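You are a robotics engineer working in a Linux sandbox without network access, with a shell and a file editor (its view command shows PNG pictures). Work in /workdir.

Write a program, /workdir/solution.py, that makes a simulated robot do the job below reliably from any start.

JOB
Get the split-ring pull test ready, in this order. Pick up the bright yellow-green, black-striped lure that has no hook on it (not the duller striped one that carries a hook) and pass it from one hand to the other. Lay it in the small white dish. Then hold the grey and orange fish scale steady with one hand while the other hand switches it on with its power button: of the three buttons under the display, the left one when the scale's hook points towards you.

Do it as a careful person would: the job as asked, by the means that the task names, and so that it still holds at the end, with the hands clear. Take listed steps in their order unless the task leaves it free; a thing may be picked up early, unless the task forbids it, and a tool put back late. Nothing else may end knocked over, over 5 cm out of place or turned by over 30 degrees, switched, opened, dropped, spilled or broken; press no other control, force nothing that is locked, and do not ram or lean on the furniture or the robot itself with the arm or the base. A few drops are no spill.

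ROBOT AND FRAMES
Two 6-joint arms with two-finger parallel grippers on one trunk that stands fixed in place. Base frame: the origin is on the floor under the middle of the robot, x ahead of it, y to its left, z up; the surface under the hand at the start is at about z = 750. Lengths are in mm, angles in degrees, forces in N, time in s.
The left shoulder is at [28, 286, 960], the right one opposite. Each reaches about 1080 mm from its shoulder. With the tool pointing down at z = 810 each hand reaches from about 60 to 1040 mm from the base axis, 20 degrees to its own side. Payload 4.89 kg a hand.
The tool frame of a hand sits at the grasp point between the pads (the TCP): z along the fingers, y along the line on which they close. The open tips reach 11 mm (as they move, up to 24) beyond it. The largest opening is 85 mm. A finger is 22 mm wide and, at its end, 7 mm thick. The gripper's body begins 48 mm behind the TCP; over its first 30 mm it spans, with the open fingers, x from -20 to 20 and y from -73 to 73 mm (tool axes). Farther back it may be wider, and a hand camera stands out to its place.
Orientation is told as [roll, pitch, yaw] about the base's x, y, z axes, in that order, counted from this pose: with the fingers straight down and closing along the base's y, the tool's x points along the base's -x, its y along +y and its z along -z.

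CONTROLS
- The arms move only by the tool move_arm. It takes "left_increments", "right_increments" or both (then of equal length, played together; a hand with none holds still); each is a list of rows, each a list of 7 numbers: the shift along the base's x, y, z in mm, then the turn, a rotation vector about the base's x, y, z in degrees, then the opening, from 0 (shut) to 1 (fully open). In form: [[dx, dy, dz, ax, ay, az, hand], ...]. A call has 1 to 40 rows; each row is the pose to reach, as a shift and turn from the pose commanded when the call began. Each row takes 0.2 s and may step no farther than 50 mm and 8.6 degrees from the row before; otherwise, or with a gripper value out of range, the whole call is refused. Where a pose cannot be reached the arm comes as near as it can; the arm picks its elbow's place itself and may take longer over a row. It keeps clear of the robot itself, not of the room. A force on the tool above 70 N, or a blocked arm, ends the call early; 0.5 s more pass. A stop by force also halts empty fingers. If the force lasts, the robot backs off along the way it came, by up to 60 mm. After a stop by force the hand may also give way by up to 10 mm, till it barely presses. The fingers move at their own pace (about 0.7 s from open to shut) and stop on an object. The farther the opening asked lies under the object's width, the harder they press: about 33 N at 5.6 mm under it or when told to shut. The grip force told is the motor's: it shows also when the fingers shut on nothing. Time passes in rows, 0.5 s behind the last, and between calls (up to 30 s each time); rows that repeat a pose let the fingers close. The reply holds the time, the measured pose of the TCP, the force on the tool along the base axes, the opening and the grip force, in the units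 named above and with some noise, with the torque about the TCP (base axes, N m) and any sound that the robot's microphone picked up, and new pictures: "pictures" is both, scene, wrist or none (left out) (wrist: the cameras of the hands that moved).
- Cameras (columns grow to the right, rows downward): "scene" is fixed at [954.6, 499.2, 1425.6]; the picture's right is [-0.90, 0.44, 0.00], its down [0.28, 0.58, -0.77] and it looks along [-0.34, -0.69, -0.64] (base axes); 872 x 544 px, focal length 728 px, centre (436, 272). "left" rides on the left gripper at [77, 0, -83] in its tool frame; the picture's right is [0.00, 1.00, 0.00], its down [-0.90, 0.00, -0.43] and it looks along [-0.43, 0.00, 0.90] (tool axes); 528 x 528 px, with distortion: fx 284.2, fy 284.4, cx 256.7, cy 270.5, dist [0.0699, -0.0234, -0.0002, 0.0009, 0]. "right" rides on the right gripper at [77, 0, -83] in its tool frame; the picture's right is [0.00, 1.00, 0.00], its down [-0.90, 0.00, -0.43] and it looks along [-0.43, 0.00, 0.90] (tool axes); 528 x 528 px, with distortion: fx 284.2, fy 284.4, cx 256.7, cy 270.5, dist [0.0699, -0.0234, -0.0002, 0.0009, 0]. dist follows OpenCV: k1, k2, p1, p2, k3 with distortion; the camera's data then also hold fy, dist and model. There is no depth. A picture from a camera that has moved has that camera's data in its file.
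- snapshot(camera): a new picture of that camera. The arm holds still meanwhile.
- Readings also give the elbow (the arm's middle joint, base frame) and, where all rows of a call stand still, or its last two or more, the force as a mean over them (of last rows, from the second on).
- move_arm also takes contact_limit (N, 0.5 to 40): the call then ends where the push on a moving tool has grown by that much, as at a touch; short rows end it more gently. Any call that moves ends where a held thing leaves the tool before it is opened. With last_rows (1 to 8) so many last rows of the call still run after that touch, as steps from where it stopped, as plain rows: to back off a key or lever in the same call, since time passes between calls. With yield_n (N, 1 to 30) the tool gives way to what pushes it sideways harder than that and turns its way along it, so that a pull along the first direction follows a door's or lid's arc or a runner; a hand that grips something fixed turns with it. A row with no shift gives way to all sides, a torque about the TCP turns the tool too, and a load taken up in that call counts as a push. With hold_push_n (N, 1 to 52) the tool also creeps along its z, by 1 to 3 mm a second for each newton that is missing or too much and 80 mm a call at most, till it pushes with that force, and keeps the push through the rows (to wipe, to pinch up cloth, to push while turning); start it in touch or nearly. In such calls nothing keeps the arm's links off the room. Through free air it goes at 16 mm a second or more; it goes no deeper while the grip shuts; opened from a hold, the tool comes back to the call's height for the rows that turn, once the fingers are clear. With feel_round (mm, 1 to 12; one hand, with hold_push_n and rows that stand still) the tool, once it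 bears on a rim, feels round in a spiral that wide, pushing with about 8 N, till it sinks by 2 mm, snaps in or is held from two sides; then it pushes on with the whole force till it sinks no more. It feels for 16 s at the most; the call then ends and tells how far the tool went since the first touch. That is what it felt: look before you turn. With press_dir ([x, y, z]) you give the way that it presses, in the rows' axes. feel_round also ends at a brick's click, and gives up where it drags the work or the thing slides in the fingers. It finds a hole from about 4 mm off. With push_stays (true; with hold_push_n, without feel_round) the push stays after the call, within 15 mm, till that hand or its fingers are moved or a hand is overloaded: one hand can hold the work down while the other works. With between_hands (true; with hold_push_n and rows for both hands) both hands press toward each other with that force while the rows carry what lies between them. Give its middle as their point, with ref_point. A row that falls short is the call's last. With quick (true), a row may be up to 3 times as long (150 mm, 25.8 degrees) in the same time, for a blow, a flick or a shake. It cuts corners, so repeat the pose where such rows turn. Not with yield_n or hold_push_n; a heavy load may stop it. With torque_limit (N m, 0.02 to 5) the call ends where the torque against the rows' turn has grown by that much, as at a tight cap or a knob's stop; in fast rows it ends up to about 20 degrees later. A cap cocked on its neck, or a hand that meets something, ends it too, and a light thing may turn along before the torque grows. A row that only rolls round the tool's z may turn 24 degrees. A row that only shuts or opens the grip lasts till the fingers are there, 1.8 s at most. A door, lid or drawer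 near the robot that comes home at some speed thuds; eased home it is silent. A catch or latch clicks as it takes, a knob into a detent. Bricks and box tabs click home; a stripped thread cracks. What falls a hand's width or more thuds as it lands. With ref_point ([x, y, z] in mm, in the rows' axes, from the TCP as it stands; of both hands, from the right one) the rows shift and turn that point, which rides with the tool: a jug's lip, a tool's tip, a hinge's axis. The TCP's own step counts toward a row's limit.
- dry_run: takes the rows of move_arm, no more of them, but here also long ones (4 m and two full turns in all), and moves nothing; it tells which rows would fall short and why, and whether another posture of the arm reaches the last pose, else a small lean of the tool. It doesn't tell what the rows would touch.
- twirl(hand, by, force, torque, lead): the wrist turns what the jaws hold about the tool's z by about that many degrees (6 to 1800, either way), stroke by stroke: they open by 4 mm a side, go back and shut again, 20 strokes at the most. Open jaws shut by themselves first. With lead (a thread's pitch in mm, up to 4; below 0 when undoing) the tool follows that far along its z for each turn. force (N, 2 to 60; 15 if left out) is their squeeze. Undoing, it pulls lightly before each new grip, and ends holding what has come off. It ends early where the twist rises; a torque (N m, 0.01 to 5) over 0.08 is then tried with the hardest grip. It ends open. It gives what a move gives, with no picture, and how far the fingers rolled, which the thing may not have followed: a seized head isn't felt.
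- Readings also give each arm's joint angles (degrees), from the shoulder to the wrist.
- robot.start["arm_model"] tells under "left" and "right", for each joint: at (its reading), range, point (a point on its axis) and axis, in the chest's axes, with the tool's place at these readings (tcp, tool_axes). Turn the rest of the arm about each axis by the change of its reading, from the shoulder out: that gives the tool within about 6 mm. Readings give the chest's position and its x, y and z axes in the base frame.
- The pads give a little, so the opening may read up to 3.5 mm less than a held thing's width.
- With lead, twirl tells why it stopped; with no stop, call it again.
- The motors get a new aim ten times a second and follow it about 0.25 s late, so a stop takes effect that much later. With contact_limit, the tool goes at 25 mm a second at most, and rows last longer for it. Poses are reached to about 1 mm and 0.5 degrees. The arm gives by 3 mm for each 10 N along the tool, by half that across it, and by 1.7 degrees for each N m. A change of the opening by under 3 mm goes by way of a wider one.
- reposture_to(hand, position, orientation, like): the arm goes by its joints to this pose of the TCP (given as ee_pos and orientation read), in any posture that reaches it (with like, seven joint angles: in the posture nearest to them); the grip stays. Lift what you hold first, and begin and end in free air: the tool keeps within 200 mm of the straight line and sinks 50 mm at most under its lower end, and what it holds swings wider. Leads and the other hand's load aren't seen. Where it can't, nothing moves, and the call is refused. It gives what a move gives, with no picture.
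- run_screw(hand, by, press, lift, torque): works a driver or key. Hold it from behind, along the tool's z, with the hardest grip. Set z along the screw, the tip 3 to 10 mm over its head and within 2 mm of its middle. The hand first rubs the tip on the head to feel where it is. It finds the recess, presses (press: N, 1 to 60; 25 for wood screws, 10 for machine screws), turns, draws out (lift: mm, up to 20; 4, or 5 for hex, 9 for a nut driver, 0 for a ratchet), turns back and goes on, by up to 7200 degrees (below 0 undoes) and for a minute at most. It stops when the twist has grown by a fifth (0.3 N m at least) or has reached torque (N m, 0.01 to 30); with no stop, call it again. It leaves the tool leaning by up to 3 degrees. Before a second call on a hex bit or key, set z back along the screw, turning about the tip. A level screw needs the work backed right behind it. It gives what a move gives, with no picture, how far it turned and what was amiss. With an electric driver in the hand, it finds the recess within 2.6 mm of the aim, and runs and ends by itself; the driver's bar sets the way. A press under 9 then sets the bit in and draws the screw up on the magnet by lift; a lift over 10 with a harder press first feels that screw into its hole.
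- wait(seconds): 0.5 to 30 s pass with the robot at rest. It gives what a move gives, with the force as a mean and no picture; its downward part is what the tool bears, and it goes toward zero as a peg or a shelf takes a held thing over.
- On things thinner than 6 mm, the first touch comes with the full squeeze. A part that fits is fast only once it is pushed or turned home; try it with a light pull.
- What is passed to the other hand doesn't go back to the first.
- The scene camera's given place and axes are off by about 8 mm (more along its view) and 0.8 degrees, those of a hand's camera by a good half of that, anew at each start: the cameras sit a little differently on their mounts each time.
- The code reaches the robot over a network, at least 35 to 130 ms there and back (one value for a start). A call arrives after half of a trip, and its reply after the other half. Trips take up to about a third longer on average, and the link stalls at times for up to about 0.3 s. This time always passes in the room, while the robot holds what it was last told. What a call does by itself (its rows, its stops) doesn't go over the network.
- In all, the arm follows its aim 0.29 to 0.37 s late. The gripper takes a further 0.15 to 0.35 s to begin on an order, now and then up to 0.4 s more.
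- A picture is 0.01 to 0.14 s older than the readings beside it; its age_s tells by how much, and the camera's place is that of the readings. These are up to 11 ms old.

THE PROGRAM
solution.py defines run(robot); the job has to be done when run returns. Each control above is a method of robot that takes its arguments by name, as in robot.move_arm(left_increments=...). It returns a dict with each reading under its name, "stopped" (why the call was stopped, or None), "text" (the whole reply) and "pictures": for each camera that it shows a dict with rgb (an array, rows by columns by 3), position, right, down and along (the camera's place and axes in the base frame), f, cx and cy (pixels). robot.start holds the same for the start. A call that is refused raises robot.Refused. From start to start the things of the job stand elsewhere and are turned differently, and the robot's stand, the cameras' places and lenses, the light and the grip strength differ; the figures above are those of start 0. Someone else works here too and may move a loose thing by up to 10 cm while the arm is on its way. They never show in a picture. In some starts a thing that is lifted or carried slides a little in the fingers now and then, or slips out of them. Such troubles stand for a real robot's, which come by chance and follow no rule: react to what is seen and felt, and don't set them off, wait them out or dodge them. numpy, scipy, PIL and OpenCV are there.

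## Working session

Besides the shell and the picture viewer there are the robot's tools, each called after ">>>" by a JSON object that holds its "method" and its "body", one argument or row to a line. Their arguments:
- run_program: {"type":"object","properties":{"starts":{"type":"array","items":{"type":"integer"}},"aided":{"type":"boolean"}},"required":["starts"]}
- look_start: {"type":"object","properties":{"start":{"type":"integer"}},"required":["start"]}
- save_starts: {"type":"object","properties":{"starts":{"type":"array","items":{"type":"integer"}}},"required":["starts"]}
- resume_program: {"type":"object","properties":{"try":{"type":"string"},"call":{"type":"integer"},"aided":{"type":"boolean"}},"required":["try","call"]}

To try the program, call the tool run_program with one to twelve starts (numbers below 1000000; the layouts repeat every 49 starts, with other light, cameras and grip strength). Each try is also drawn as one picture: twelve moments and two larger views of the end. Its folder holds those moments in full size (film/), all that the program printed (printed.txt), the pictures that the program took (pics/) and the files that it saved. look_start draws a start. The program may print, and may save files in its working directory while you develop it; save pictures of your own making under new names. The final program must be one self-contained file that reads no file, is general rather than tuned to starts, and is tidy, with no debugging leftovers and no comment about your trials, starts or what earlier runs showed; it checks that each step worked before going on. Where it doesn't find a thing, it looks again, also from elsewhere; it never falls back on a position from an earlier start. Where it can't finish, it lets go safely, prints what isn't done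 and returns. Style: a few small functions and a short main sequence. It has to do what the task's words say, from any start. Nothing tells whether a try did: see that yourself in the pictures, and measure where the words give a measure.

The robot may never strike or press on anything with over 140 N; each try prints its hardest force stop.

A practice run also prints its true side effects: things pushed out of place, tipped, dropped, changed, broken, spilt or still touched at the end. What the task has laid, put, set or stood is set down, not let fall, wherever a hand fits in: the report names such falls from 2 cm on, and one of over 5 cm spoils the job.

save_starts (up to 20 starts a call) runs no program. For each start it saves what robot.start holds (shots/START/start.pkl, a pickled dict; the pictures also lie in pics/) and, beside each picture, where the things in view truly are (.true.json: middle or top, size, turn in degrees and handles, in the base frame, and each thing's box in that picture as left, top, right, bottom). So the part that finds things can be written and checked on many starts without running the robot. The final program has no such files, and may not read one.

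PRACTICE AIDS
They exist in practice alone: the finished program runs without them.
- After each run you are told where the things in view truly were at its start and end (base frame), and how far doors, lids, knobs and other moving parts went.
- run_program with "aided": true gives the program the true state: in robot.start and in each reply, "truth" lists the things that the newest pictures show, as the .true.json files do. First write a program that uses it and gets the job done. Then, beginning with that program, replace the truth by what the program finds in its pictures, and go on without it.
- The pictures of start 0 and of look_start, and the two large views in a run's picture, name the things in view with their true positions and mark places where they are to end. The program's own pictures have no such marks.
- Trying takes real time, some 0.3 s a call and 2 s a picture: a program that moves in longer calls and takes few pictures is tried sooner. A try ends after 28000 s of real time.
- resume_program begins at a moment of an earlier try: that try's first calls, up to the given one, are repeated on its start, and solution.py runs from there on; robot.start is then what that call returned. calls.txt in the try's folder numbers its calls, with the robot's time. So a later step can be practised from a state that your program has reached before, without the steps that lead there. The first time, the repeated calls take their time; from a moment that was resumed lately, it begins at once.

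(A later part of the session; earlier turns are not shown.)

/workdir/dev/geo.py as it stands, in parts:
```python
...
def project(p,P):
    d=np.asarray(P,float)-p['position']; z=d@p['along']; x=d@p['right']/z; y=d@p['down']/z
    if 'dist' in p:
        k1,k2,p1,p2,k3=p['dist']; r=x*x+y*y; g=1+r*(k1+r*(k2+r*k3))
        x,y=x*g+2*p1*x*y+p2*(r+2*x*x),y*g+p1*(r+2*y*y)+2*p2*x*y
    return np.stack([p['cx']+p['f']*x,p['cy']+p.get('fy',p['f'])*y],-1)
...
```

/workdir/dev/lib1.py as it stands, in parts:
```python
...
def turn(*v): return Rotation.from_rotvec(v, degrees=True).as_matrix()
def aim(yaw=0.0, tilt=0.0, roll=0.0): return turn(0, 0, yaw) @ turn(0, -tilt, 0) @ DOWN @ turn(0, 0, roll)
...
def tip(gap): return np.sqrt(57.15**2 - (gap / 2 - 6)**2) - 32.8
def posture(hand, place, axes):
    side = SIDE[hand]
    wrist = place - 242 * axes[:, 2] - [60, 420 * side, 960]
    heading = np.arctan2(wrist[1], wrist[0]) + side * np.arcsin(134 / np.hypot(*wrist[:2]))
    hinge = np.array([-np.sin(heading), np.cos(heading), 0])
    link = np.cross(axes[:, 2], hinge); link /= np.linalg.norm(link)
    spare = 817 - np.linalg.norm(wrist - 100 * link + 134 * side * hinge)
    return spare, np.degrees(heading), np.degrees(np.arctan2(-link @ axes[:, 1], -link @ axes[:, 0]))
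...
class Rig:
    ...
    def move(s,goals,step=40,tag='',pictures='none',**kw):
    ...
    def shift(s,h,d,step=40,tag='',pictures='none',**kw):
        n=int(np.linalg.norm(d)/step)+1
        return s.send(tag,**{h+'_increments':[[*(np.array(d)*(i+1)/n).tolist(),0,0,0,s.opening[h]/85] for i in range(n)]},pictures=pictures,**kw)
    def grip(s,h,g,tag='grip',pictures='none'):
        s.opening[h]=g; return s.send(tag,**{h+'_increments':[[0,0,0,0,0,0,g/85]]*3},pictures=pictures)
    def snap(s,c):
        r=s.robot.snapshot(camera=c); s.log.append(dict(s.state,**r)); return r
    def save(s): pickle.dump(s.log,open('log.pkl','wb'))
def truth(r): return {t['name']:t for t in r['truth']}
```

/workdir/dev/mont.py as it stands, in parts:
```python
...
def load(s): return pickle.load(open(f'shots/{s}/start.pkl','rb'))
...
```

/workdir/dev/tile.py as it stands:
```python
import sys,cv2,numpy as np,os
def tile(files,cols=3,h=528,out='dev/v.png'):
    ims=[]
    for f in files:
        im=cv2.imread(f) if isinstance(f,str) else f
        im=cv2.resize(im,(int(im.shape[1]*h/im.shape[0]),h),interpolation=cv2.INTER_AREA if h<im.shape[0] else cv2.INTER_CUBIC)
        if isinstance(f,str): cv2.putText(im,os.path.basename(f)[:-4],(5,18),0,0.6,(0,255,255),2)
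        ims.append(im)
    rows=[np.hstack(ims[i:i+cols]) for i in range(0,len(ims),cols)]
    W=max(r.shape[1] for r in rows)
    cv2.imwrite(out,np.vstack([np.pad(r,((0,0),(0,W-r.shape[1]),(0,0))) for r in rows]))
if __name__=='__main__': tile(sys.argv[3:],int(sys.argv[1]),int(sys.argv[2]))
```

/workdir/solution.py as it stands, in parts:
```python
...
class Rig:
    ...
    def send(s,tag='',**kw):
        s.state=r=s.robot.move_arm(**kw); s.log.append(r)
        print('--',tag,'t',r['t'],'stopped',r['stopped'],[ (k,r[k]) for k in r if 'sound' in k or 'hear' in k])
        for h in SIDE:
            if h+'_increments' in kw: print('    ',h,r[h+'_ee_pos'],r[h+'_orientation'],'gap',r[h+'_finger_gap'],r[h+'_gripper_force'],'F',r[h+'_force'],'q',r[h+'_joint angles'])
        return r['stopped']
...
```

View /workdir/dev/v.png

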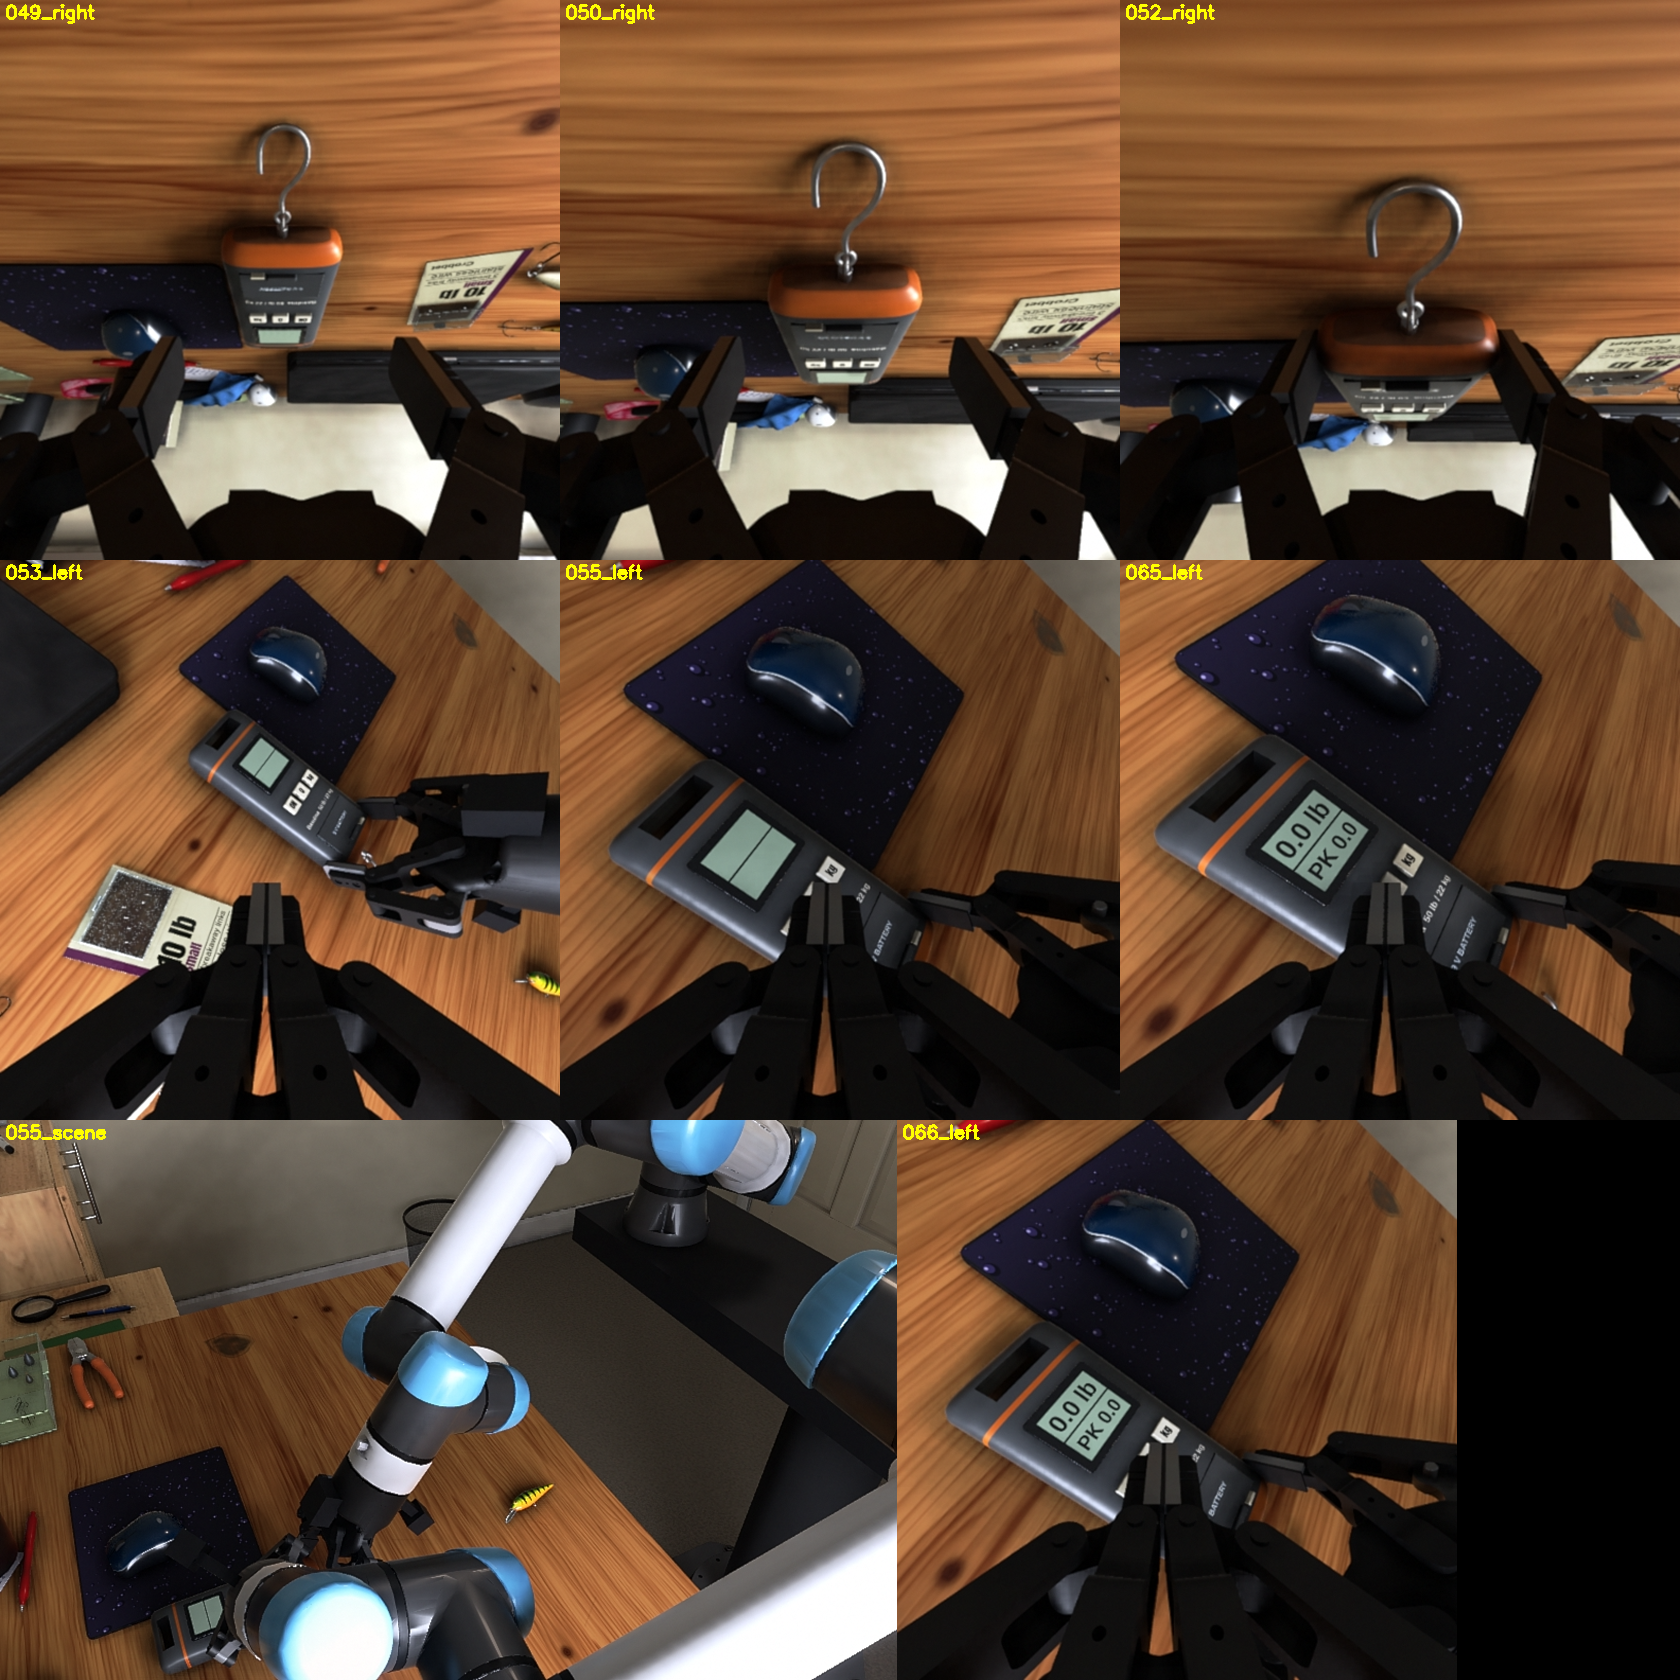

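```bash
cd /workdir; cat dev/lib1.py > solution.py; cat >> solution.py <<'E'
def run(robot):
    b=Rig(robot); b.opening={'left':0,'right':0}
    for lim in (4,7):
        b.shift('left',[0,0,-18]);
        b.shift('left',[0,0,-14],step=0.8,contact_limit=lim,pictures='wrist'); print(truth(b.state).get('scale power button'))
        print([l for l in b.state['text'].split('\n') if not l.startswith(('left','right','chest'))])
        b.shift('left',[0,0,25],pictures='wrist')
    b.save()
E
```

```text
(no output)
```

>>> {"method": "resume_program", "body": {
  "try": "runs/006_start0",
  "call": 53,
  "aided": true
}}

```text
start 0: the program ran to its end; ended at 112 s after 6 calls; force stops 0; side effects: scale is still touched; picture: runs/007_start0/film.png
truly, at the start (base frame, mm): lime lure middle [603.0, 8.0, 756.0], turned -169.0 degrees; trinket dish middle [554.0, -232.0, 762.0], turned 150.0 degrees; fish scale middle [955.0, 15.0, 764.0], turned -91.0 degrees; scale power button middle [949.0, 33.0, 780.0], slid to -0.0 (shut 0.0, open 2.0); scale hook middle [831.0, 17.0, 757.0], turned to -0.1 degrees (shut -100.0, open 100.0); load stem middle [868.0, 16.0, 764.0], slid to -0.0 (shut -1.0, open 6.0); treble hook middle [908.0, 196.0, 757.0], turned 175.0 degrees; treble hook middle [900.0, 246.0, 757.0], turned 170.0 degrees; battery lid catch middle [886.0, 1.0, 778.0], turned to -0.0 degrees (shut 0.0, open 30.0); battery lid middle [900.0, 16.0, 778.0], turned to -0.0 degrees (shut 0.0, open 120.0); shad lure middle [934.0, 231.0, 757.0], turned -99.0 degrees; scale zero button middle [948.0, 15.0, 780.0], slid to -0.0 (shut 0.0, open 2.0); scale unit button middle [948.0, -2.0, 780.0], slid to -0.0 (shut 0.0, open 2.0); small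 link pack middle [967.0, 166.0, 754.0], turned -77.0 degrees
truly, at the end (base frame, mm): lime lure middle [603.0, 8.0, 756.0], turned -169.0 degrees; trinket dish middle [554.0, -232.0, 762.0], turned 150.0 degrees; fish scale middle [955.0, 16.0, 765.0], turned -91.0 degrees; scale power button middle [949.0, 33.0, 780.0], slid to -0.0 (shut 0.0, open 2.0); load stem middle [868.0, 17.0, 764.0], slid to -0.0 (shut -1.0, open 6.0); battery lid catch middle [886.0, 2.0, 778.0], turned to -0.0 degrees (shut 0.0, open 30.0); battery lid middle [901.0, 16.0, 778.0], turned to -0.0 degrees (shut 0.0, open 120.0); scale ring middle [858.0, 17.0, 764.0], turned to 15.1 degrees (shut -100.0, open 100.0); scale hook middle [831.0, 17.0, 756.0], turned to 1.6 degrees (shut -100.0, open 100.0); scale zero button middle [949.0, 16.0, 780.0], slid to -0.0 (shut 0.0, open 2.0); scale unit button middle [949.0, -2.0, 780.0], slid to -0.0 (shut 0.0, open 2.0); small breakaway link middle [1000.0, 157.0, 753.0], turned 43.0 degrees; small link pack middle [967.0, 166.0, 754.0], turned -77.0 degrees; link pack lid middle [1003.0, 171.0, 760.0], turned to -0.0 degrees (shut 0.0, open 170.0); small breakaway link middle [1005.0, 171.0, 753.0], turned -7.0 degrees; small breakaway link middle [994.0, 182.0, 753.0], turned -57.0 degrees
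truly, parts that move: scale power button slides from 0 (shut) to 2 (open) mm: -0 at the start, -0 to 1.5 on the way, -0 at the end; scale hook turns from -100 (shut) to 100 (open) degrees: -0.1 at the start, -0.1 to 1.6 on the way, 1.6 at the end; load stem slides from -1 (shut) to 6 (open) mm: -0 at the start, -0 to -0 on the way, -0 at the end; battery lid catch turns from 0 (shut) to 30 (open) degrees: -0 at the start, -0 to -0 on the way, -0 at the end; battery lid turns from 0 (shut) to 120 (open) degrees: -0 at the start, -0 to -0 on the way, -0 at the end; scale zero button slides from 0 (shut) to 2 (open) mm: -0 at the start, -0 to -0 on the way, -0 at the end; scale unit button slides from 0 (shut) to 2 (open) mm: -0 at the start, -0 to -0 on the way, -0 at the end; link pack lid turns from 0 (shut) to 170 (open) degrees: -0 at the start, -0 to -0 on the way, -0 at the end
--  t 102.4 stopped None []
     left [946.5, 39.7, 812.0] [29.1, 40.1, 140.0] gap 0.1 26.7 F [0.2, -0.2, 0.3] q [4.5, 73.1, 0.0, 37.2, 125.0, 43.7, 140.0]
--  t 105.8 stopped stopped in row 14 (left hand): the force on the tool changed by as much as was asked; the commanded pose now lies on the row's line, as far along as the tool got [('heard', 'click')]
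     left [947.0, 41.1, 804.4] [29.1, 40.2, 140.0] gap 0.1 26.5 F [0.1, 0.3, 2.5] q [4.4, 73.7, 0.0, 37.0, 125.5, 43.6, 139.9]
{'name': 'scale power button', 'centre': [949.0, 33.0, 779.0], 'moves': 'slides', 'axis': [0.0, 0.0, -1.0], 'now': 1.5, 'shut_open': [0.0, 2.0]}
['t: 105.8', 'heard: click', "stopped in row 14 (left hand): the force on the tool changed by as much as was asked; the commanded pose now lies on the row's line, as far along as the tool got"]
--  t 106.8 stopped None []
     left [946.9, 41.1, 828.2] [29.1, 40.1, 140.0] gap 0.1 26.7 F [-0.2, 0.1, -0.1] q [4.4, 71.8, 0.0, 37.2, 123.7, 43.7, 139.9]
--  t 107.8 stopped None []
     left [947.1, 41.0, 811.6] [29.1, 40.1, 140.0] gap 0.1 26.8 F [0.0, -0.1, 0.1] q [4.4, 73.1, 0.0, 37.1, 124.9, 43.7, 139.9]
--  t 111.4 stopped stopped in row 15 (left hand): the force on the tool changed by as much as was asked; the commanded pose now lies on the row's line, as far along as the tool got [('heard', 'click')]
     left [946.9, 41.0, 804.0] [29.2, 40.2, 140.0] gap 0.1 26.8 F [-0.8, -0.4, 2.3] q [4.4, 73.7, 0.0, 37.0, 125.5, 43.6, 139.9]
{'name': 'scale power button', 'centre': [949.0, 33.0, 779.0], 'moves': 'slides', 'axis': [0.0, 0.0, -1.0], 'now': 1.5, 'shut_open': [0.0, 2.0]}
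['t: 111.4', 'heard: click', "stopped in row 15 (left hand): the force on the tool changed by as much as was asked; the commanded pose now lies on the row's line, as far along as the tool got"]
--  t 112.4 stopped None []
     left [946.2, 40.4, 828.4] [29.1, 40.1, 140.0] gap 0.1 27.0 F [-0.7, 0.0, -0.2] q [4.5, 71.8, 0.0, 37.3, 123.8, 43.7, 140.0]
```

```bash
cd /workdir; ls runs/007_start0/pics/*.png; python3 dev/tile.py 6 330 runs/006_start0/pics/078_right.png $(ls runs/007_start0/pics/*left.png | tail -4)
cat dev/lib1.py > solution.py; cat >> solution.py <<'E'
def run(robot):
    b=Rig(robot); T=truth(robot.start)
    L=T['lime lure']; C=np.array(L['centre']); head=L['yaw']+180; e=turn(0,0,head)[:,0]
    D=np.array(T['trinket dish']['centre'])
    W=C+3*e; G=W-14*e
    R=aim(head+180)   # tool x towards the head
    b.opening['left']=48
    b.move({'left':(np.r_[G[:2],815],R)},pictures='wrist',tag='over')
    b.move({'left':(np.r_[G[:2],782],R)},contact_limit=5)
    b.shift('left',[0,0,-14],step=2,contact_limit=4,tag='touch')
    b.shift('left',[0,0,tip(19)-tip(48)+1.2],pictures='wrist')
    b.grip('left',0,pictures='wrist'); print(truth(b.state).get('lime lure'))
    b.shift('left',[0,0,50],pictures='wrist'); print(truth(b.state).get('lime lure'))
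    M=np.array([680,0,900.])
    Rl=aim(-65,80,-80); Rr=Rl@np.diag([1,-1,-1.])
    pl=M-Rl@[0,0,tip(19)-5]; pr=M+Rl@[27,0,0]-Rr@[0,0,tip(19)-8]
    print(posture('left',pl,Rl),posture('right',pr,Rr))
    b.opening['right']=50
    b.move({'left':(pl,Rl),'right':(pr-Rr[:,2]*130,Rr)},pictures='both',tag='present'); print(truth(b.state).get('lime lure'))
    b.move({'right':(pr-Rr[:,2]*40,Rr)},pictures='wrist',tag='near')
    b.move({'right':(pr,Rr)},contact_limit=5,pictures='both',tag='in')
    b.grip('right',0,pictures='both'); print(truth(b.state).get('lime lure'),b.state['left_force'])
    b.grip('left',50,pictures='both'); print(truth(b.state).get('lime lure'))
    b.move({'left':(pl-Rl[:,2]*100,Rl)}); b.snap('right')
    Rd=aim(0)
    b.move({'left':(np.array([600,300,950.]),aim(0)),'right':(np.r_[D[:2],850]+Rd[:,0]*12,Rd)},pictures='both'); print(truth(b.state).get('lime lure'))
    b.shift('right',[0,0,-50]); b.shift('right',[0,0,-35],step=2,contact_limit=2.5,pictures='both'); print(truth(b.state).get('lime lure'))
    b.shift('right',[0,0,1.5])
    b.grip('right',32,pictures='wrist'); print(truth(b.state).get('lime lure'))
    b.shift('right',[0,0,70],pictures='both'); print(truth(b.state).get('lime lure'))
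    b.save()
E
python3 - <<'E'
exec(open('/workdir/dev/lib1.py').read())
M=np.array([680,0,900.])
for roll in(-110,-80,80,110):
    Rl=aim(-65,80,roll); Rr=Rl@np.diag([1,-1,-1.]); print(roll,Rl[:,0],posture('left',M,Rl),posture('right',M,Rr))
E
```

```text
runs/007_start0/pics/069_left.png
runs/007_start0/pics/069_scene.png
runs/007_start0/pics/071_left.png
runs/007_start0/pics/072_left.png
runs/007_start0/pics/075_left.png
runs/007_start0/pics/076_left.png
-110 [-0.8 -0.5  0.3] (np.float64(294.19799951247023), np.float64(-7.550851876946499), np.float64(94.78154310591343)) (np.float64(33.22367474158659), np.float64(5.499101228435161), np.float64(96.12069386785876))
-80 [-0.9 -0.4 -0.2] (np.float64(294.19799951247023), np.float64(-7.550851876946505), np.float64(64.78154310591344)) (np.float64(33.22367474158659), np.float64(5.499101228435161), np.float64(126.12069386785878))
80 [ 0.9  0.4 -0.2] (np.float64(294.19799951247023), np.float64(-7.550851876946505), np.float64(-95.21845689408656)) (np.float64(33.22367474158659), np.float64(5.499101228435161), np.float64(-73.87930613214127))
110 [0.9 0.3 0.3] (np.float64(294.19799951247023), np.float64(-7.550851876946499), np.float64(-125.21845689408657)) (np.float64(33.22367474158659), np.float64(5.499101228435161), np.float64(-43.87930613214126))
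```

View /workdir/dev/v.png

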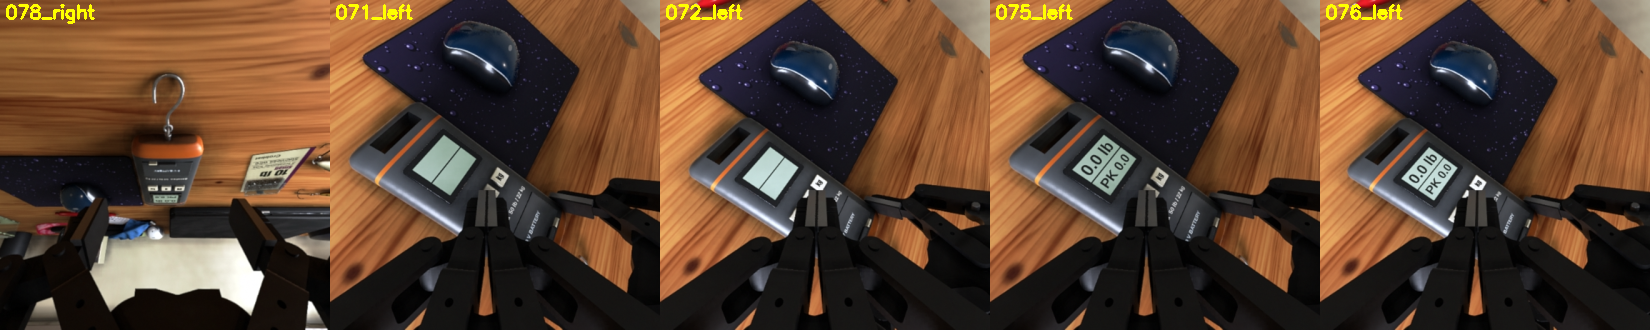

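```bash
cd /workdir; sed -i 's/M=np.array(\[680,0,900.\])/M=np.array([660,-20,900.])/; s/Rl=aim(-65,80,-80)/Rl=aim(-65,80,-90)/' solution.py; sed -i "s/if 'sound' in k or 'hear' in k/if 'hear' in k/" solution.py
```

```text
(no output)
```

>>> {"method": "run_program", "body": {
  "starts": [0],
  "aided": true
}}

```text
start 0: the program ran to its end; ended at 42 s after 19 calls; force stops 0; side effects: none; picture: runs/008_start0/film.png
truly, at the start (base frame, mm): lime lure middle [603.0, 8.0, 756.0], turned -169.0 degrees; trinket dish middle [554.0, -232.0, 762.0], turned 150.0 degrees; fish scale middle [955.0, 15.0, 764.0], turned -91.0 degrees; scale power button middle [949.0, 33.0, 780.0], slid to -0.0 (shut 0.0, open 2.0); scale hook middle [831.0, 17.0, 757.0], turned to -0.1 degrees (shut -100.0, open 100.0); load stem middle [868.0, 16.0, 764.0], slid to -0.0 (shut -1.0, open 6.0); treble hook middle [908.0, 196.0, 757.0], turned 175.0 degrees; treble hook middle [900.0, 246.0, 757.0], turned 170.0 degrees; battery lid catch middle [886.0, 1.0, 778.0], turned to -0.0 degrees (shut 0.0, open 30.0); battery lid middle [900.0, 16.0, 778.0], turned to -0.0 degrees (shut 0.0, open 120.0); shad lure middle [934.0, 231.0, 757.0], turned -99.0 degrees; scale zero button middle [948.0, 15.0, 780.0], slid to -0.0 (shut 0.0, open 2.0); scale unit button middle [948.0, -2.0, 780.0], slid to -0.0 (shut 0.0, open 2.0); small link pack middle [967.0, 166.0, 754.0], turned -77.0 degrees
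truly, at the end (base frame, mm): lime lure middle [559.0, -232.0, 768.0], turned 1.0 degrees; trinket dish middle [554.0, -232.0, 762.0], turned 151.0 degrees; fish scale middle [955.0, 15.0, 764.0], turned -91.0 degrees; scale power button middle [949.0, 33.0, 780.0], slid to -0.0 (shut 0.0, open 2.0); treble hook middle [900.0, 246.0, 757.0], turned 170.0 degrees; treble hook middle [908.0, 196.0, 757.0], turned 175.0 degrees; shad lure middle [934.0, 231.0, 757.0], turned -99.0 degrees; scale hook middle [831.0, 17.0, 757.0], turned to -0.1 degrees (shut -100.0, open 100.0); load stem middle [868.0, 16.0, 764.0], slid to -0.0 (shut -1.0, open 6.0); battery lid middle [900.0, 16.0, 778.0], turned to -0.0 degrees (shut 0.0, open 120.0); small link pack middle [967.0, 166.0, 754.0], turned -77.0 degrees
truly, parts that move: scale power button slides from 0 (shut) to 2 (open) mm: -0 at the start, -0 to -0 on the way, -0 at the end; scale hook turns from -100 (shut) to 100 (open) degrees: -0.1 at the start, -0.1 to -0.1 on the way, -0.1 at the end; load stem slides from -1 (shut) to 6 (open) mm: -0 at the start, -0 to -0 on the way, -0 at the end; battery lid catch turns from 0 (shut) to 30 (open) degrees: -0 at the start, -0 to -0 on the way, -0 at the end; battery lid turns from 0 (shut) to 120 (open) degrees: -0 at the start, -0 to -0 on the way, -0 at the end; scale zero button slides from 0 (shut) to 2 (open) mm: -0 at the start, -0 to -0 on the way, -0 at the end; scale unit button slides from 0 (shut) to 2 (open) mm: -0 at the start, -0 to -0 on the way, -0 at the end; scale ring turns from -100 (shut) to 100 (open) degrees: 15.1 at the start, 15.1 to 15.1 on the way, 15.1 at the end
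ht [642.1, -46.2, 896.4] [99.8, 0.2, 24.7] gap 19.1 33.0 F [0.4, 0.0, -1.2] q [1.9, 65.1, 0.0, 54.3, 5.3, 24.6, -111.9]
{'name': 'lime lure', 'centre': [650.0, -24.0, 901.0], 'size': [90.0, 24.0, 13.0], 'yaw': 25.0, 'tilt': 80, 'foot_top_z': [888.0, 914.0]} [-0.4, 0.4, 4.1]
-- grip t 29.1 stopped None []
     left [651.7, -2.6, 903.6] [-80.1, 0.0, 25.3] gap 50.0 0.1 F [0.1, -0.7, -0.3] q [8.3, 53.2, 0.0, 105.2, 230.9, 34.9, 75.5]
{'name': 'lime lure', 'centre': [650.0, -24.0, 902.0], 'size': [90.0, 24.0, 13.0], 'yaw': 25.0, 'tilt': 80, 'foot_top_z': [889.0, 915.0]}
--  t 30.5 stopped None []
     left [609.4, 86.2, 921.4] [-80.2, 0.0, 25.0] gap 50.0 0.0 F [-1.2, 0.2, 0.1] q [-2.1, 46.7, 0.0, 119.4, 232.1, 24.9, 68.1]
--  t 34.5 stopped None []
     left [600.7, 299.9, 949.3] [0.3, 0.2, 0.2] gap 50.0 0.0 F [-0.1, 0.0, -0.3] q [-1.4, 12.5, 0.0, 105.3, 117.6, 90.3, -1.1]
     right [542.3, -232.2, 849.7] [0.1, 0.0, -0.1] gap 19.1 32.5 F [0.2, 0.2, -1.2] q [6.2, 16.6, 0.0, 118.1, 134.7, 89.9, 6.3]
{'name': 'lime lure', 'centre': [559.0, -230.0, 833.0], 'size': [90.0, 24.0, 13.0], 'yaw': 0.0, 'tilt': 180, 'foot_top_z': [826.0, 839.0]}
--  t 35.8 stopped None []
     right [541.6, -232.5, 799.4] [0.1, 0.0, -0.1] gap 19.1 33.0 F [0.2, -0.4, -0.6] q [6.2, 22.3, 0.0, 120.4, 142.7, 89.9, 6.3]
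--  t 38.0 stopped stopped in row 8 (right hand): the force on the tool changed by as much as was asked; the commanded pose now lies on the row's line, as far along as the tool got []
     right [542.0, -231.9, 788.7] [0.1, 0.0, -0.1] gap 19.1 32.2 F [-0.9, -0.5, 0.6] q [6.2, 23.7, 0.0, 120.6, 144.4, 89.9, 6.3]
{'name': 'lime lure', 'centre': [559.0, -230.0, 772.0], 'size': [90.0, 24.0, 13.0], 'yaw': 1.0, 'tilt': 179, 'foot_top_z': [764.0, 779.0]}
--  t 39.0 stopped None []
     right [541.8, -231.9, 789.3] [0.1, 0.1, -0.1] gap 19.1 32.9 F [0.0, 0.5, 0.1] q [6.2, 23.6, 0.0, 120.6, 144.1, 89.9, 6.3]
-- grip t 40.8 stopped None []
     right [541.8, -231.9, 789.3] [0.1, 0.1, -0.1] gap 31.5 0.1 F [0.1, 0.0, -0.1] q [6.2, 23.6, 0.0, 120.6, 144.1, 89.9, 6.3]
{'name': 'lime lure', 'centre': [559.0, -232.0, 768.0], 'size': [90.0, 24.0, 13.0], 'yaw': 1.0, 'tilt': 133, 'foot_top_z': [749.0, 787.0]}
--  t 41.9 stopped None []
     right [541.7, -232.1, 859.7] [0.1, 0.0, -0.1] gap 31.5 0.0 F [-0.4, 0.0, 0.3] q [6.2, 15.4, 0.0, 117.7, 133.1, 89.9, 6.3]
{'name': 'lime lure', 'centre': [559.0, -232.0, 768.0], 'size': [90.0, 24.0, 13.0], 'yaw': 1.0, 'tilt': 133, 'foot_top_z': [749.0, 787.0]}
```

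```bash
cd /workdir; P=runs/008_start0; head -28 $P/printed.txt | cut -c1-170; python3 dev/tile.py 5 380 $(ls $P/pics/*left.png $P/pics/*right.png | grep -v 000_ | sort) 
```

```text
-- over t 5.2 stopped None []
     left [591.7, 5.8, 814.8] [-0.2, -0.1, -169.1] gap 48.5 0.0 F [0.6, -0.6, 0.4] q [26.5, 36.7, 0.0, 91.7, 128.2, 90.1, -142.6]
--  t 7.3 stopped None []
     left [592.1, 6.5, 782.5] [0.2, 0.3, -169.0] gap 48.5 0.0 F [0.2, -0.2, 0.0] q [26.4, 39.4, 0.0, 93.0, 132.7, 90.0, -142.6]
-- touch t 9.7 stopped stopped in row 8 (left hand): the force on the tool changed by as much as was asked; the commanded pose now lies on the row's line, as far along as
     left [592.9, 5.6, 771.2] [0.1, 0.3, -169.0] gap 48.5 0.1 F [-0.6, -0.5, -0.1] q [26.5, 40.5, 0.0, 93.0, 133.9, 90.1, -142.6]
--  t 10.6 stopped None []
     left [592.7, 5.7, 775.2] [0.2, 0.3, -169.0] gap 48.5 0.1 F [0.6, 0.3, 0.9] q [26.4, 40.1, 0.0, 93.0, 133.5, 90.0, -142.6]
-- grip t 12.6 stopped None []
     left [592.8, 5.7, 775.3] [0.2, 0.3, -169.0] gap 23.7 32.8 F [0.9, 0.2, 0.1] q [26.4, 40.1, 0.0, 93.0, 133.5, 90.0, -142.6]
{'name': 'lime lure', 'centre': [603.0, 7.0, 756.0], 'size': [90.0, 24.0, 13.0], 'yaw': -169.0, 'tilt': 1, 'foot_top_z': [749.0, 763.0]}
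--  t 13.8 stopped None []
     left [592.8, 5.7, 825.0] [0.2, 0.3, -169.0] gap 23.7 32.8 F [0.2, -0.1, -0.5] q [26.4, 35.8, 0.0, 91.6, 127.7, 90.0, -142.6]
{'name': 'lime lure', 'centre': [603.0, 8.0, 806.0], 'size': [90.0, 24.0, 13.0], 'yaw': -169.0, 'tilt': 1, 'foot_top_z': [798.0, 813.0]}
(np.float64(319.4074134756507), np.float64(-8.27182013079206), np.float64(75.17717422871819)) (np.float64(87.57569071919147), np.float64(2.0137064263197377), np.float64(1
-- present t 21.6 stopped None []
     left [651.9, -2.4, 904.3] [-80.0, 0.1, 25.3] gap 23.7 32.9 F [-0.2, -0.2, -0.5] q [8.3, 53.0, 0.0, 105.3, 230.7, 34.9, 75.4]
     right [696.6, -161.6, 874.8] [99.8, 0.1, 25.1] gap 50.5 0.2 F [0.3, -0.6, -0.3] q [-7.2, 71.3, 0.0, 43.9, 7.4, 33.5, -105.0]
{'name': 'lime lure', 'centre': [651.0, -24.0, 901.0], 'size': [90.0, 24.0, 13.0], 'yaw': 25.0, 'tilt': 80, 'foot_top_z': [888.0, 914.0]}
-- near t 23.0 stopped None []
     right [658.6, -81.9, 890.7] [100.3, -0.3, 25.1] gap 50.5 0.1 F [-0.4, 0.6, 0.2] q [-1.0, 66.9, 0.0, 51.5, 6.1, 27.9, -110.3]
-- in t 25.3 stopped None []
     right [642.1, -46.1, 896.9] [99.9, 0.2, 25.1] gap 50.1 0.1 F [-0.1, 1.3, 0.5] q [2.0, 65.3, 0.0, 53.8, 5.1, 25.0, -111.8]
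-- grip t 27.4 stopped None []
     right [642.1, -46.2, 896.4] [99.8, 0.2, 24.7] gap 19.1 33.0 F [0.4, 0.0, -1.2] q [1.9, 65.1, 0.0, 54.3, 5.3, 24.6, -111.9]
{'name': 'lime lure', 'centre': [650.0, -24.0, 901.0], 'size': [90.0, 24.0, 13.0], 'yaw': 25.0, 'tilt': 80, 'foot_top_z': [888.0, 914.0]} [-0.4, 0.4, 4.1]
-- grip t 29.1 stopped None []
     left [651.7, -2.6, 903.6] [-80.1, 0.0, 25.3] gap 50.0 0.1 F [0.1, -0.7, -0.3] q [8.3, 53.2, 0.0, 105.2, 230.9, 34.9, 75.5]
```

View /workdir/dev/v.png

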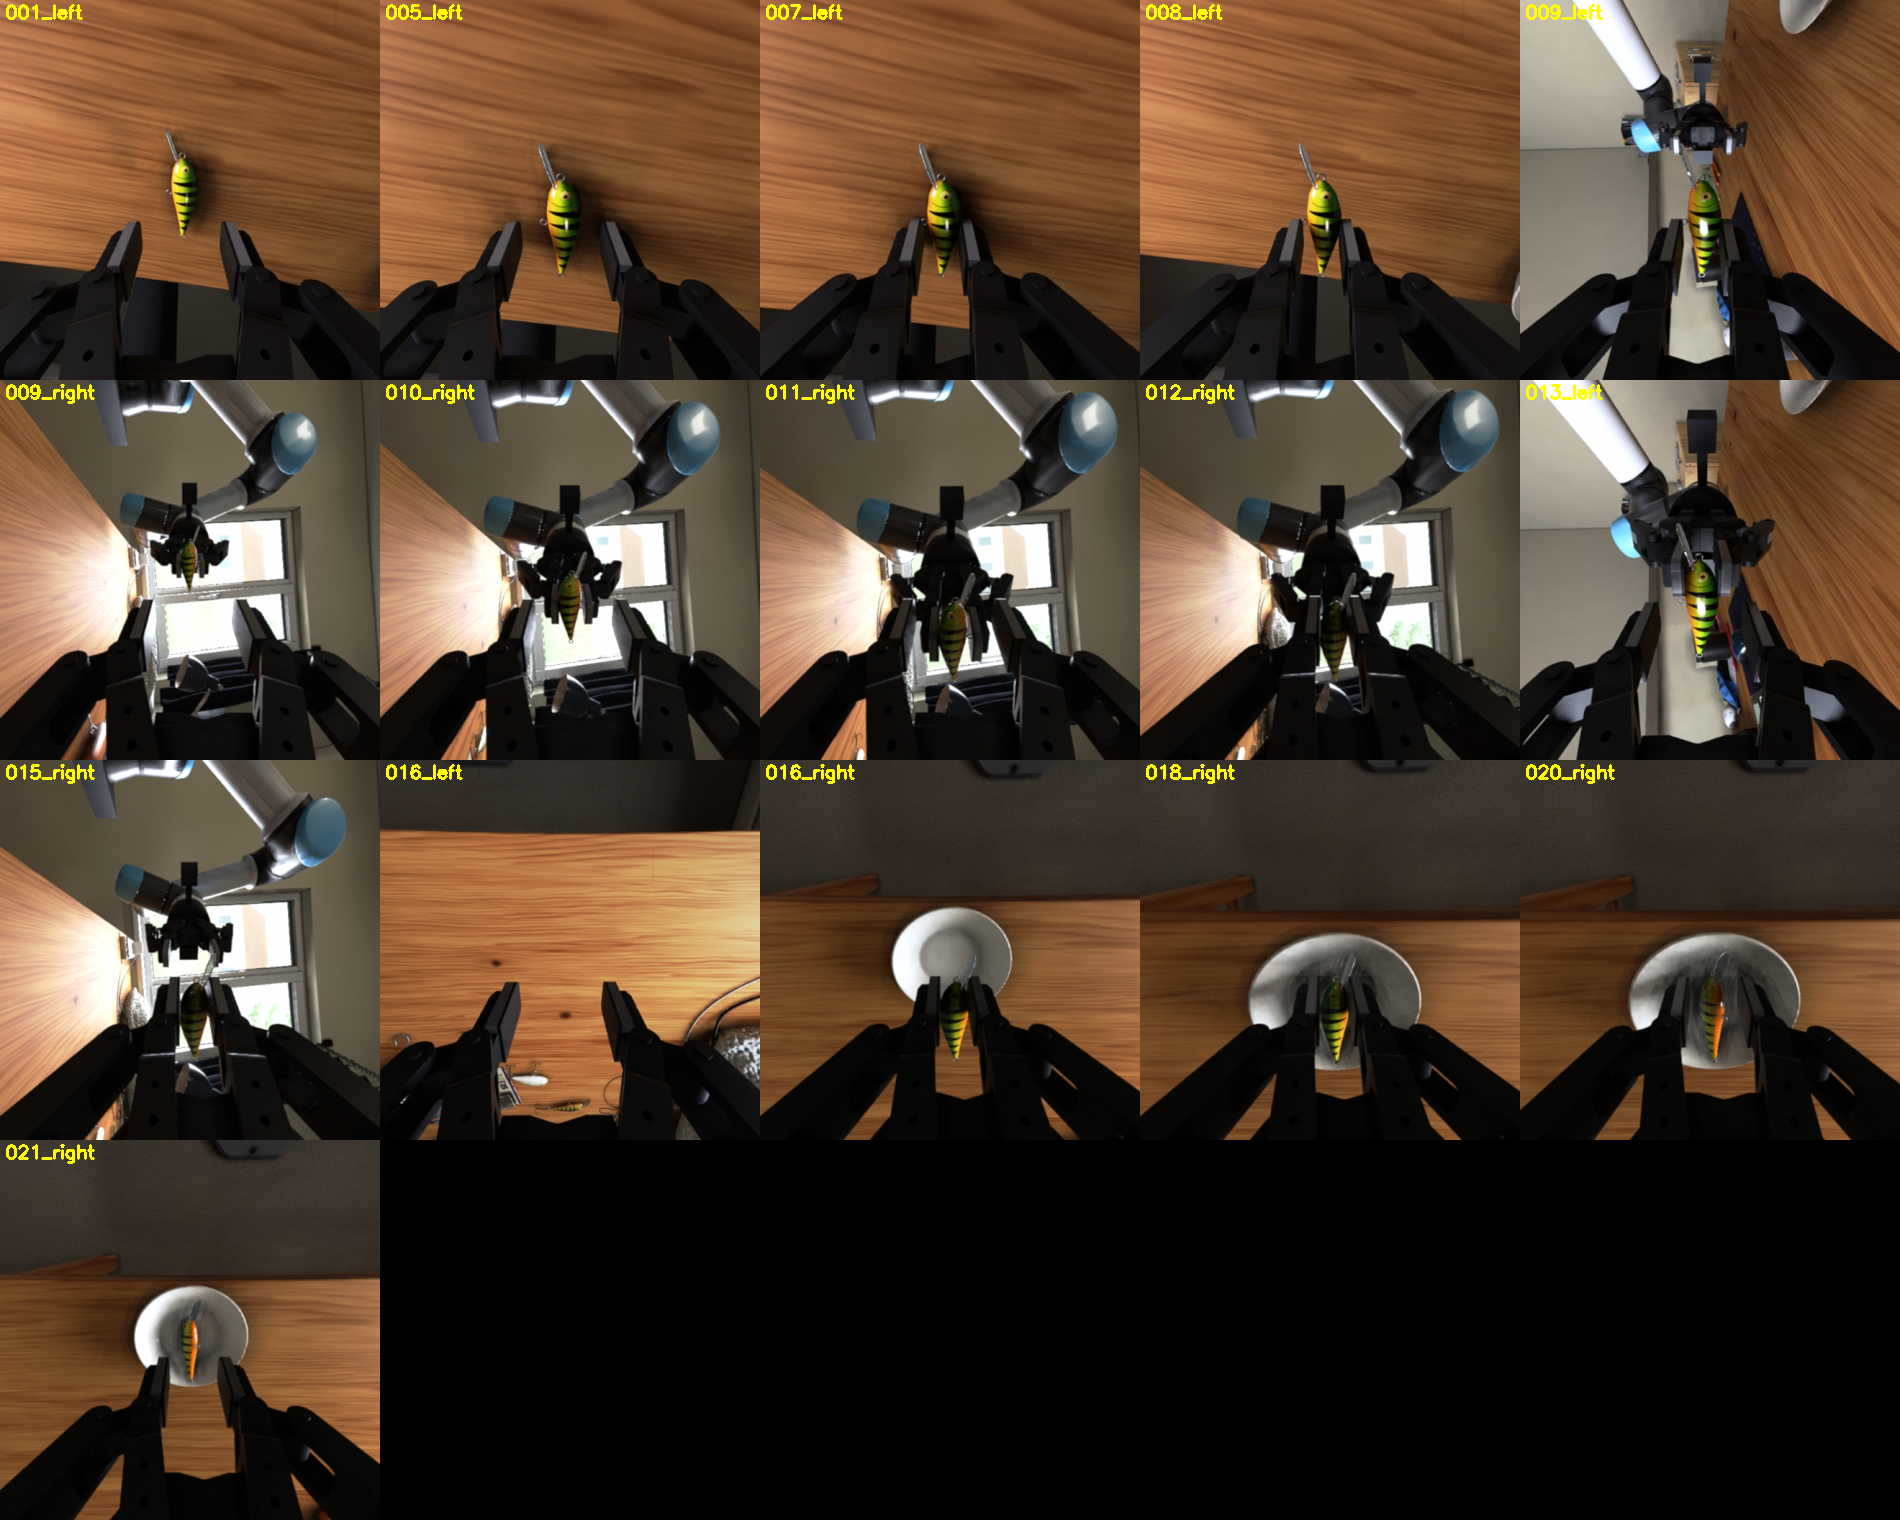

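View /workdir/runs/008_start0/film.png

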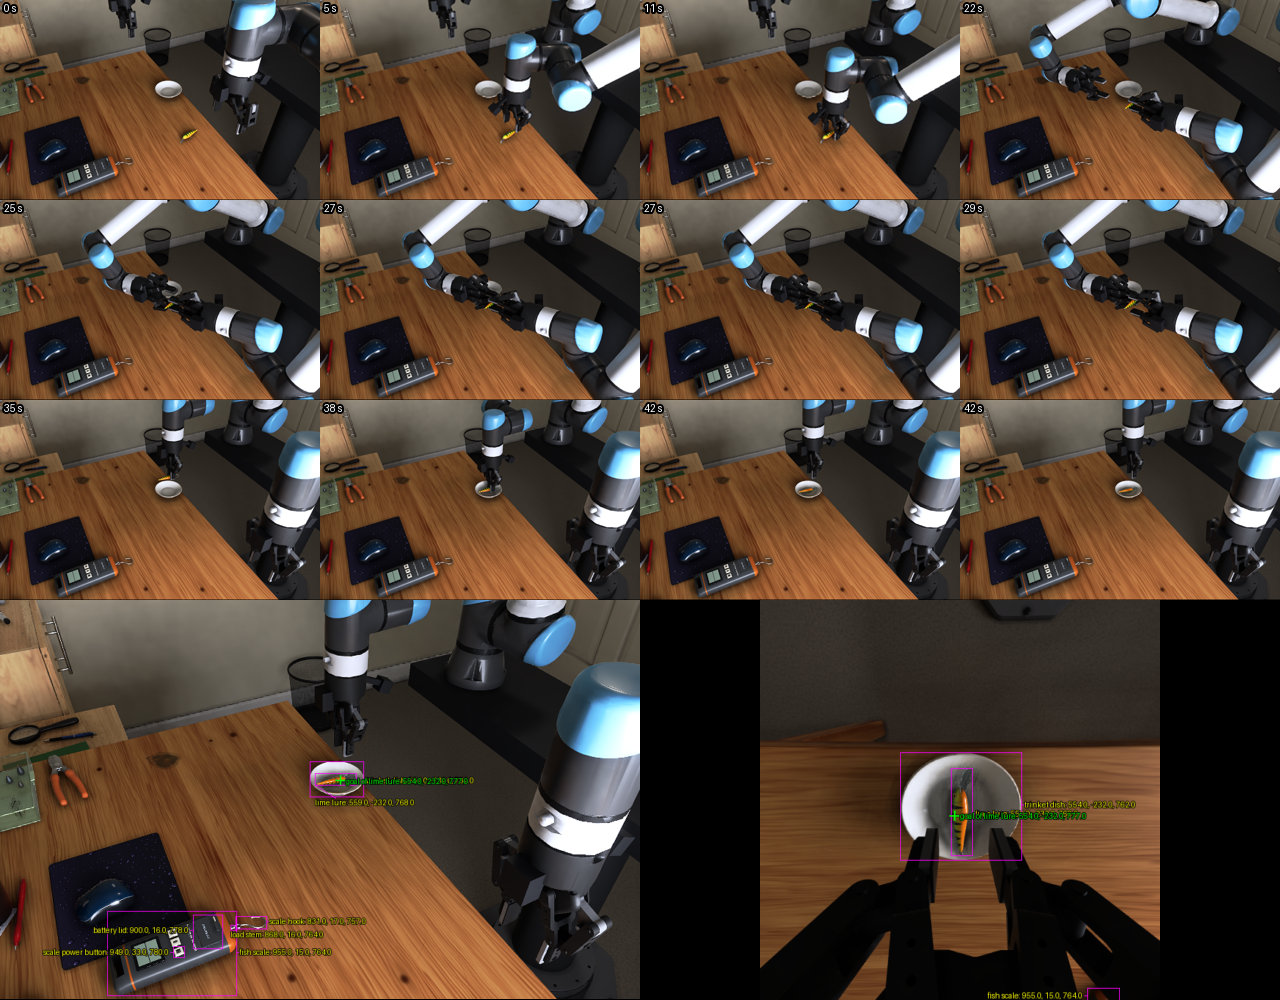

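```bash
cd /workdir; cat > dev/a5.py <<'E'
import sys; sys.path.insert(0,'dev')
from geo import *
import pickle
ims=[]
for s,h in [(0,'left'),(1,'right'),(7,'left'),(12,'right'),(24,'left'),(33,'right')]:
    d=pickle.load(open(f'shots/{s}/start.pkl','rb')); p=dict(d['pictures'][h])
    p.update(position=np.array([77,0,-83.]),right=np.array([0,1,0.]),down=np.array([-.9025,0,-.4306]),along=np.array([-.4306,0,.9025]))
    im=(255*(p['rgb']/255.)**0.55).astype(np.uint8)[300:528,40:490]; k=2
    im=cv2.resize(im,None,fx=k,fy=k,interpolation=cv2.INTER_CUBIC)
    for sg in(-1,1):
        P=np.array([[11,47.7,11.2],[11,42.5,11.2],[-11,42.5,11.2],[-11,42.5,-26.3],[11,42.5,-26.3],[11,42.5,11.2]])*[1,sg,1]
        q=(project(p,P)-[40,300]+0.5)*k-0.5
        cv2.polylines(im,[np.round(q*16).astype(np.int32)],False,(0,255,0),1,cv2.LINE_AA,4)
    ims.append(im[:,:,::-1])
cv2.imwrite('dev/v.png',np.vstack([np.hstack(ims[i:i+2]) for i in(0,2,4)]))
E
python3 dev/a5.py
```

```text
(no output)
```

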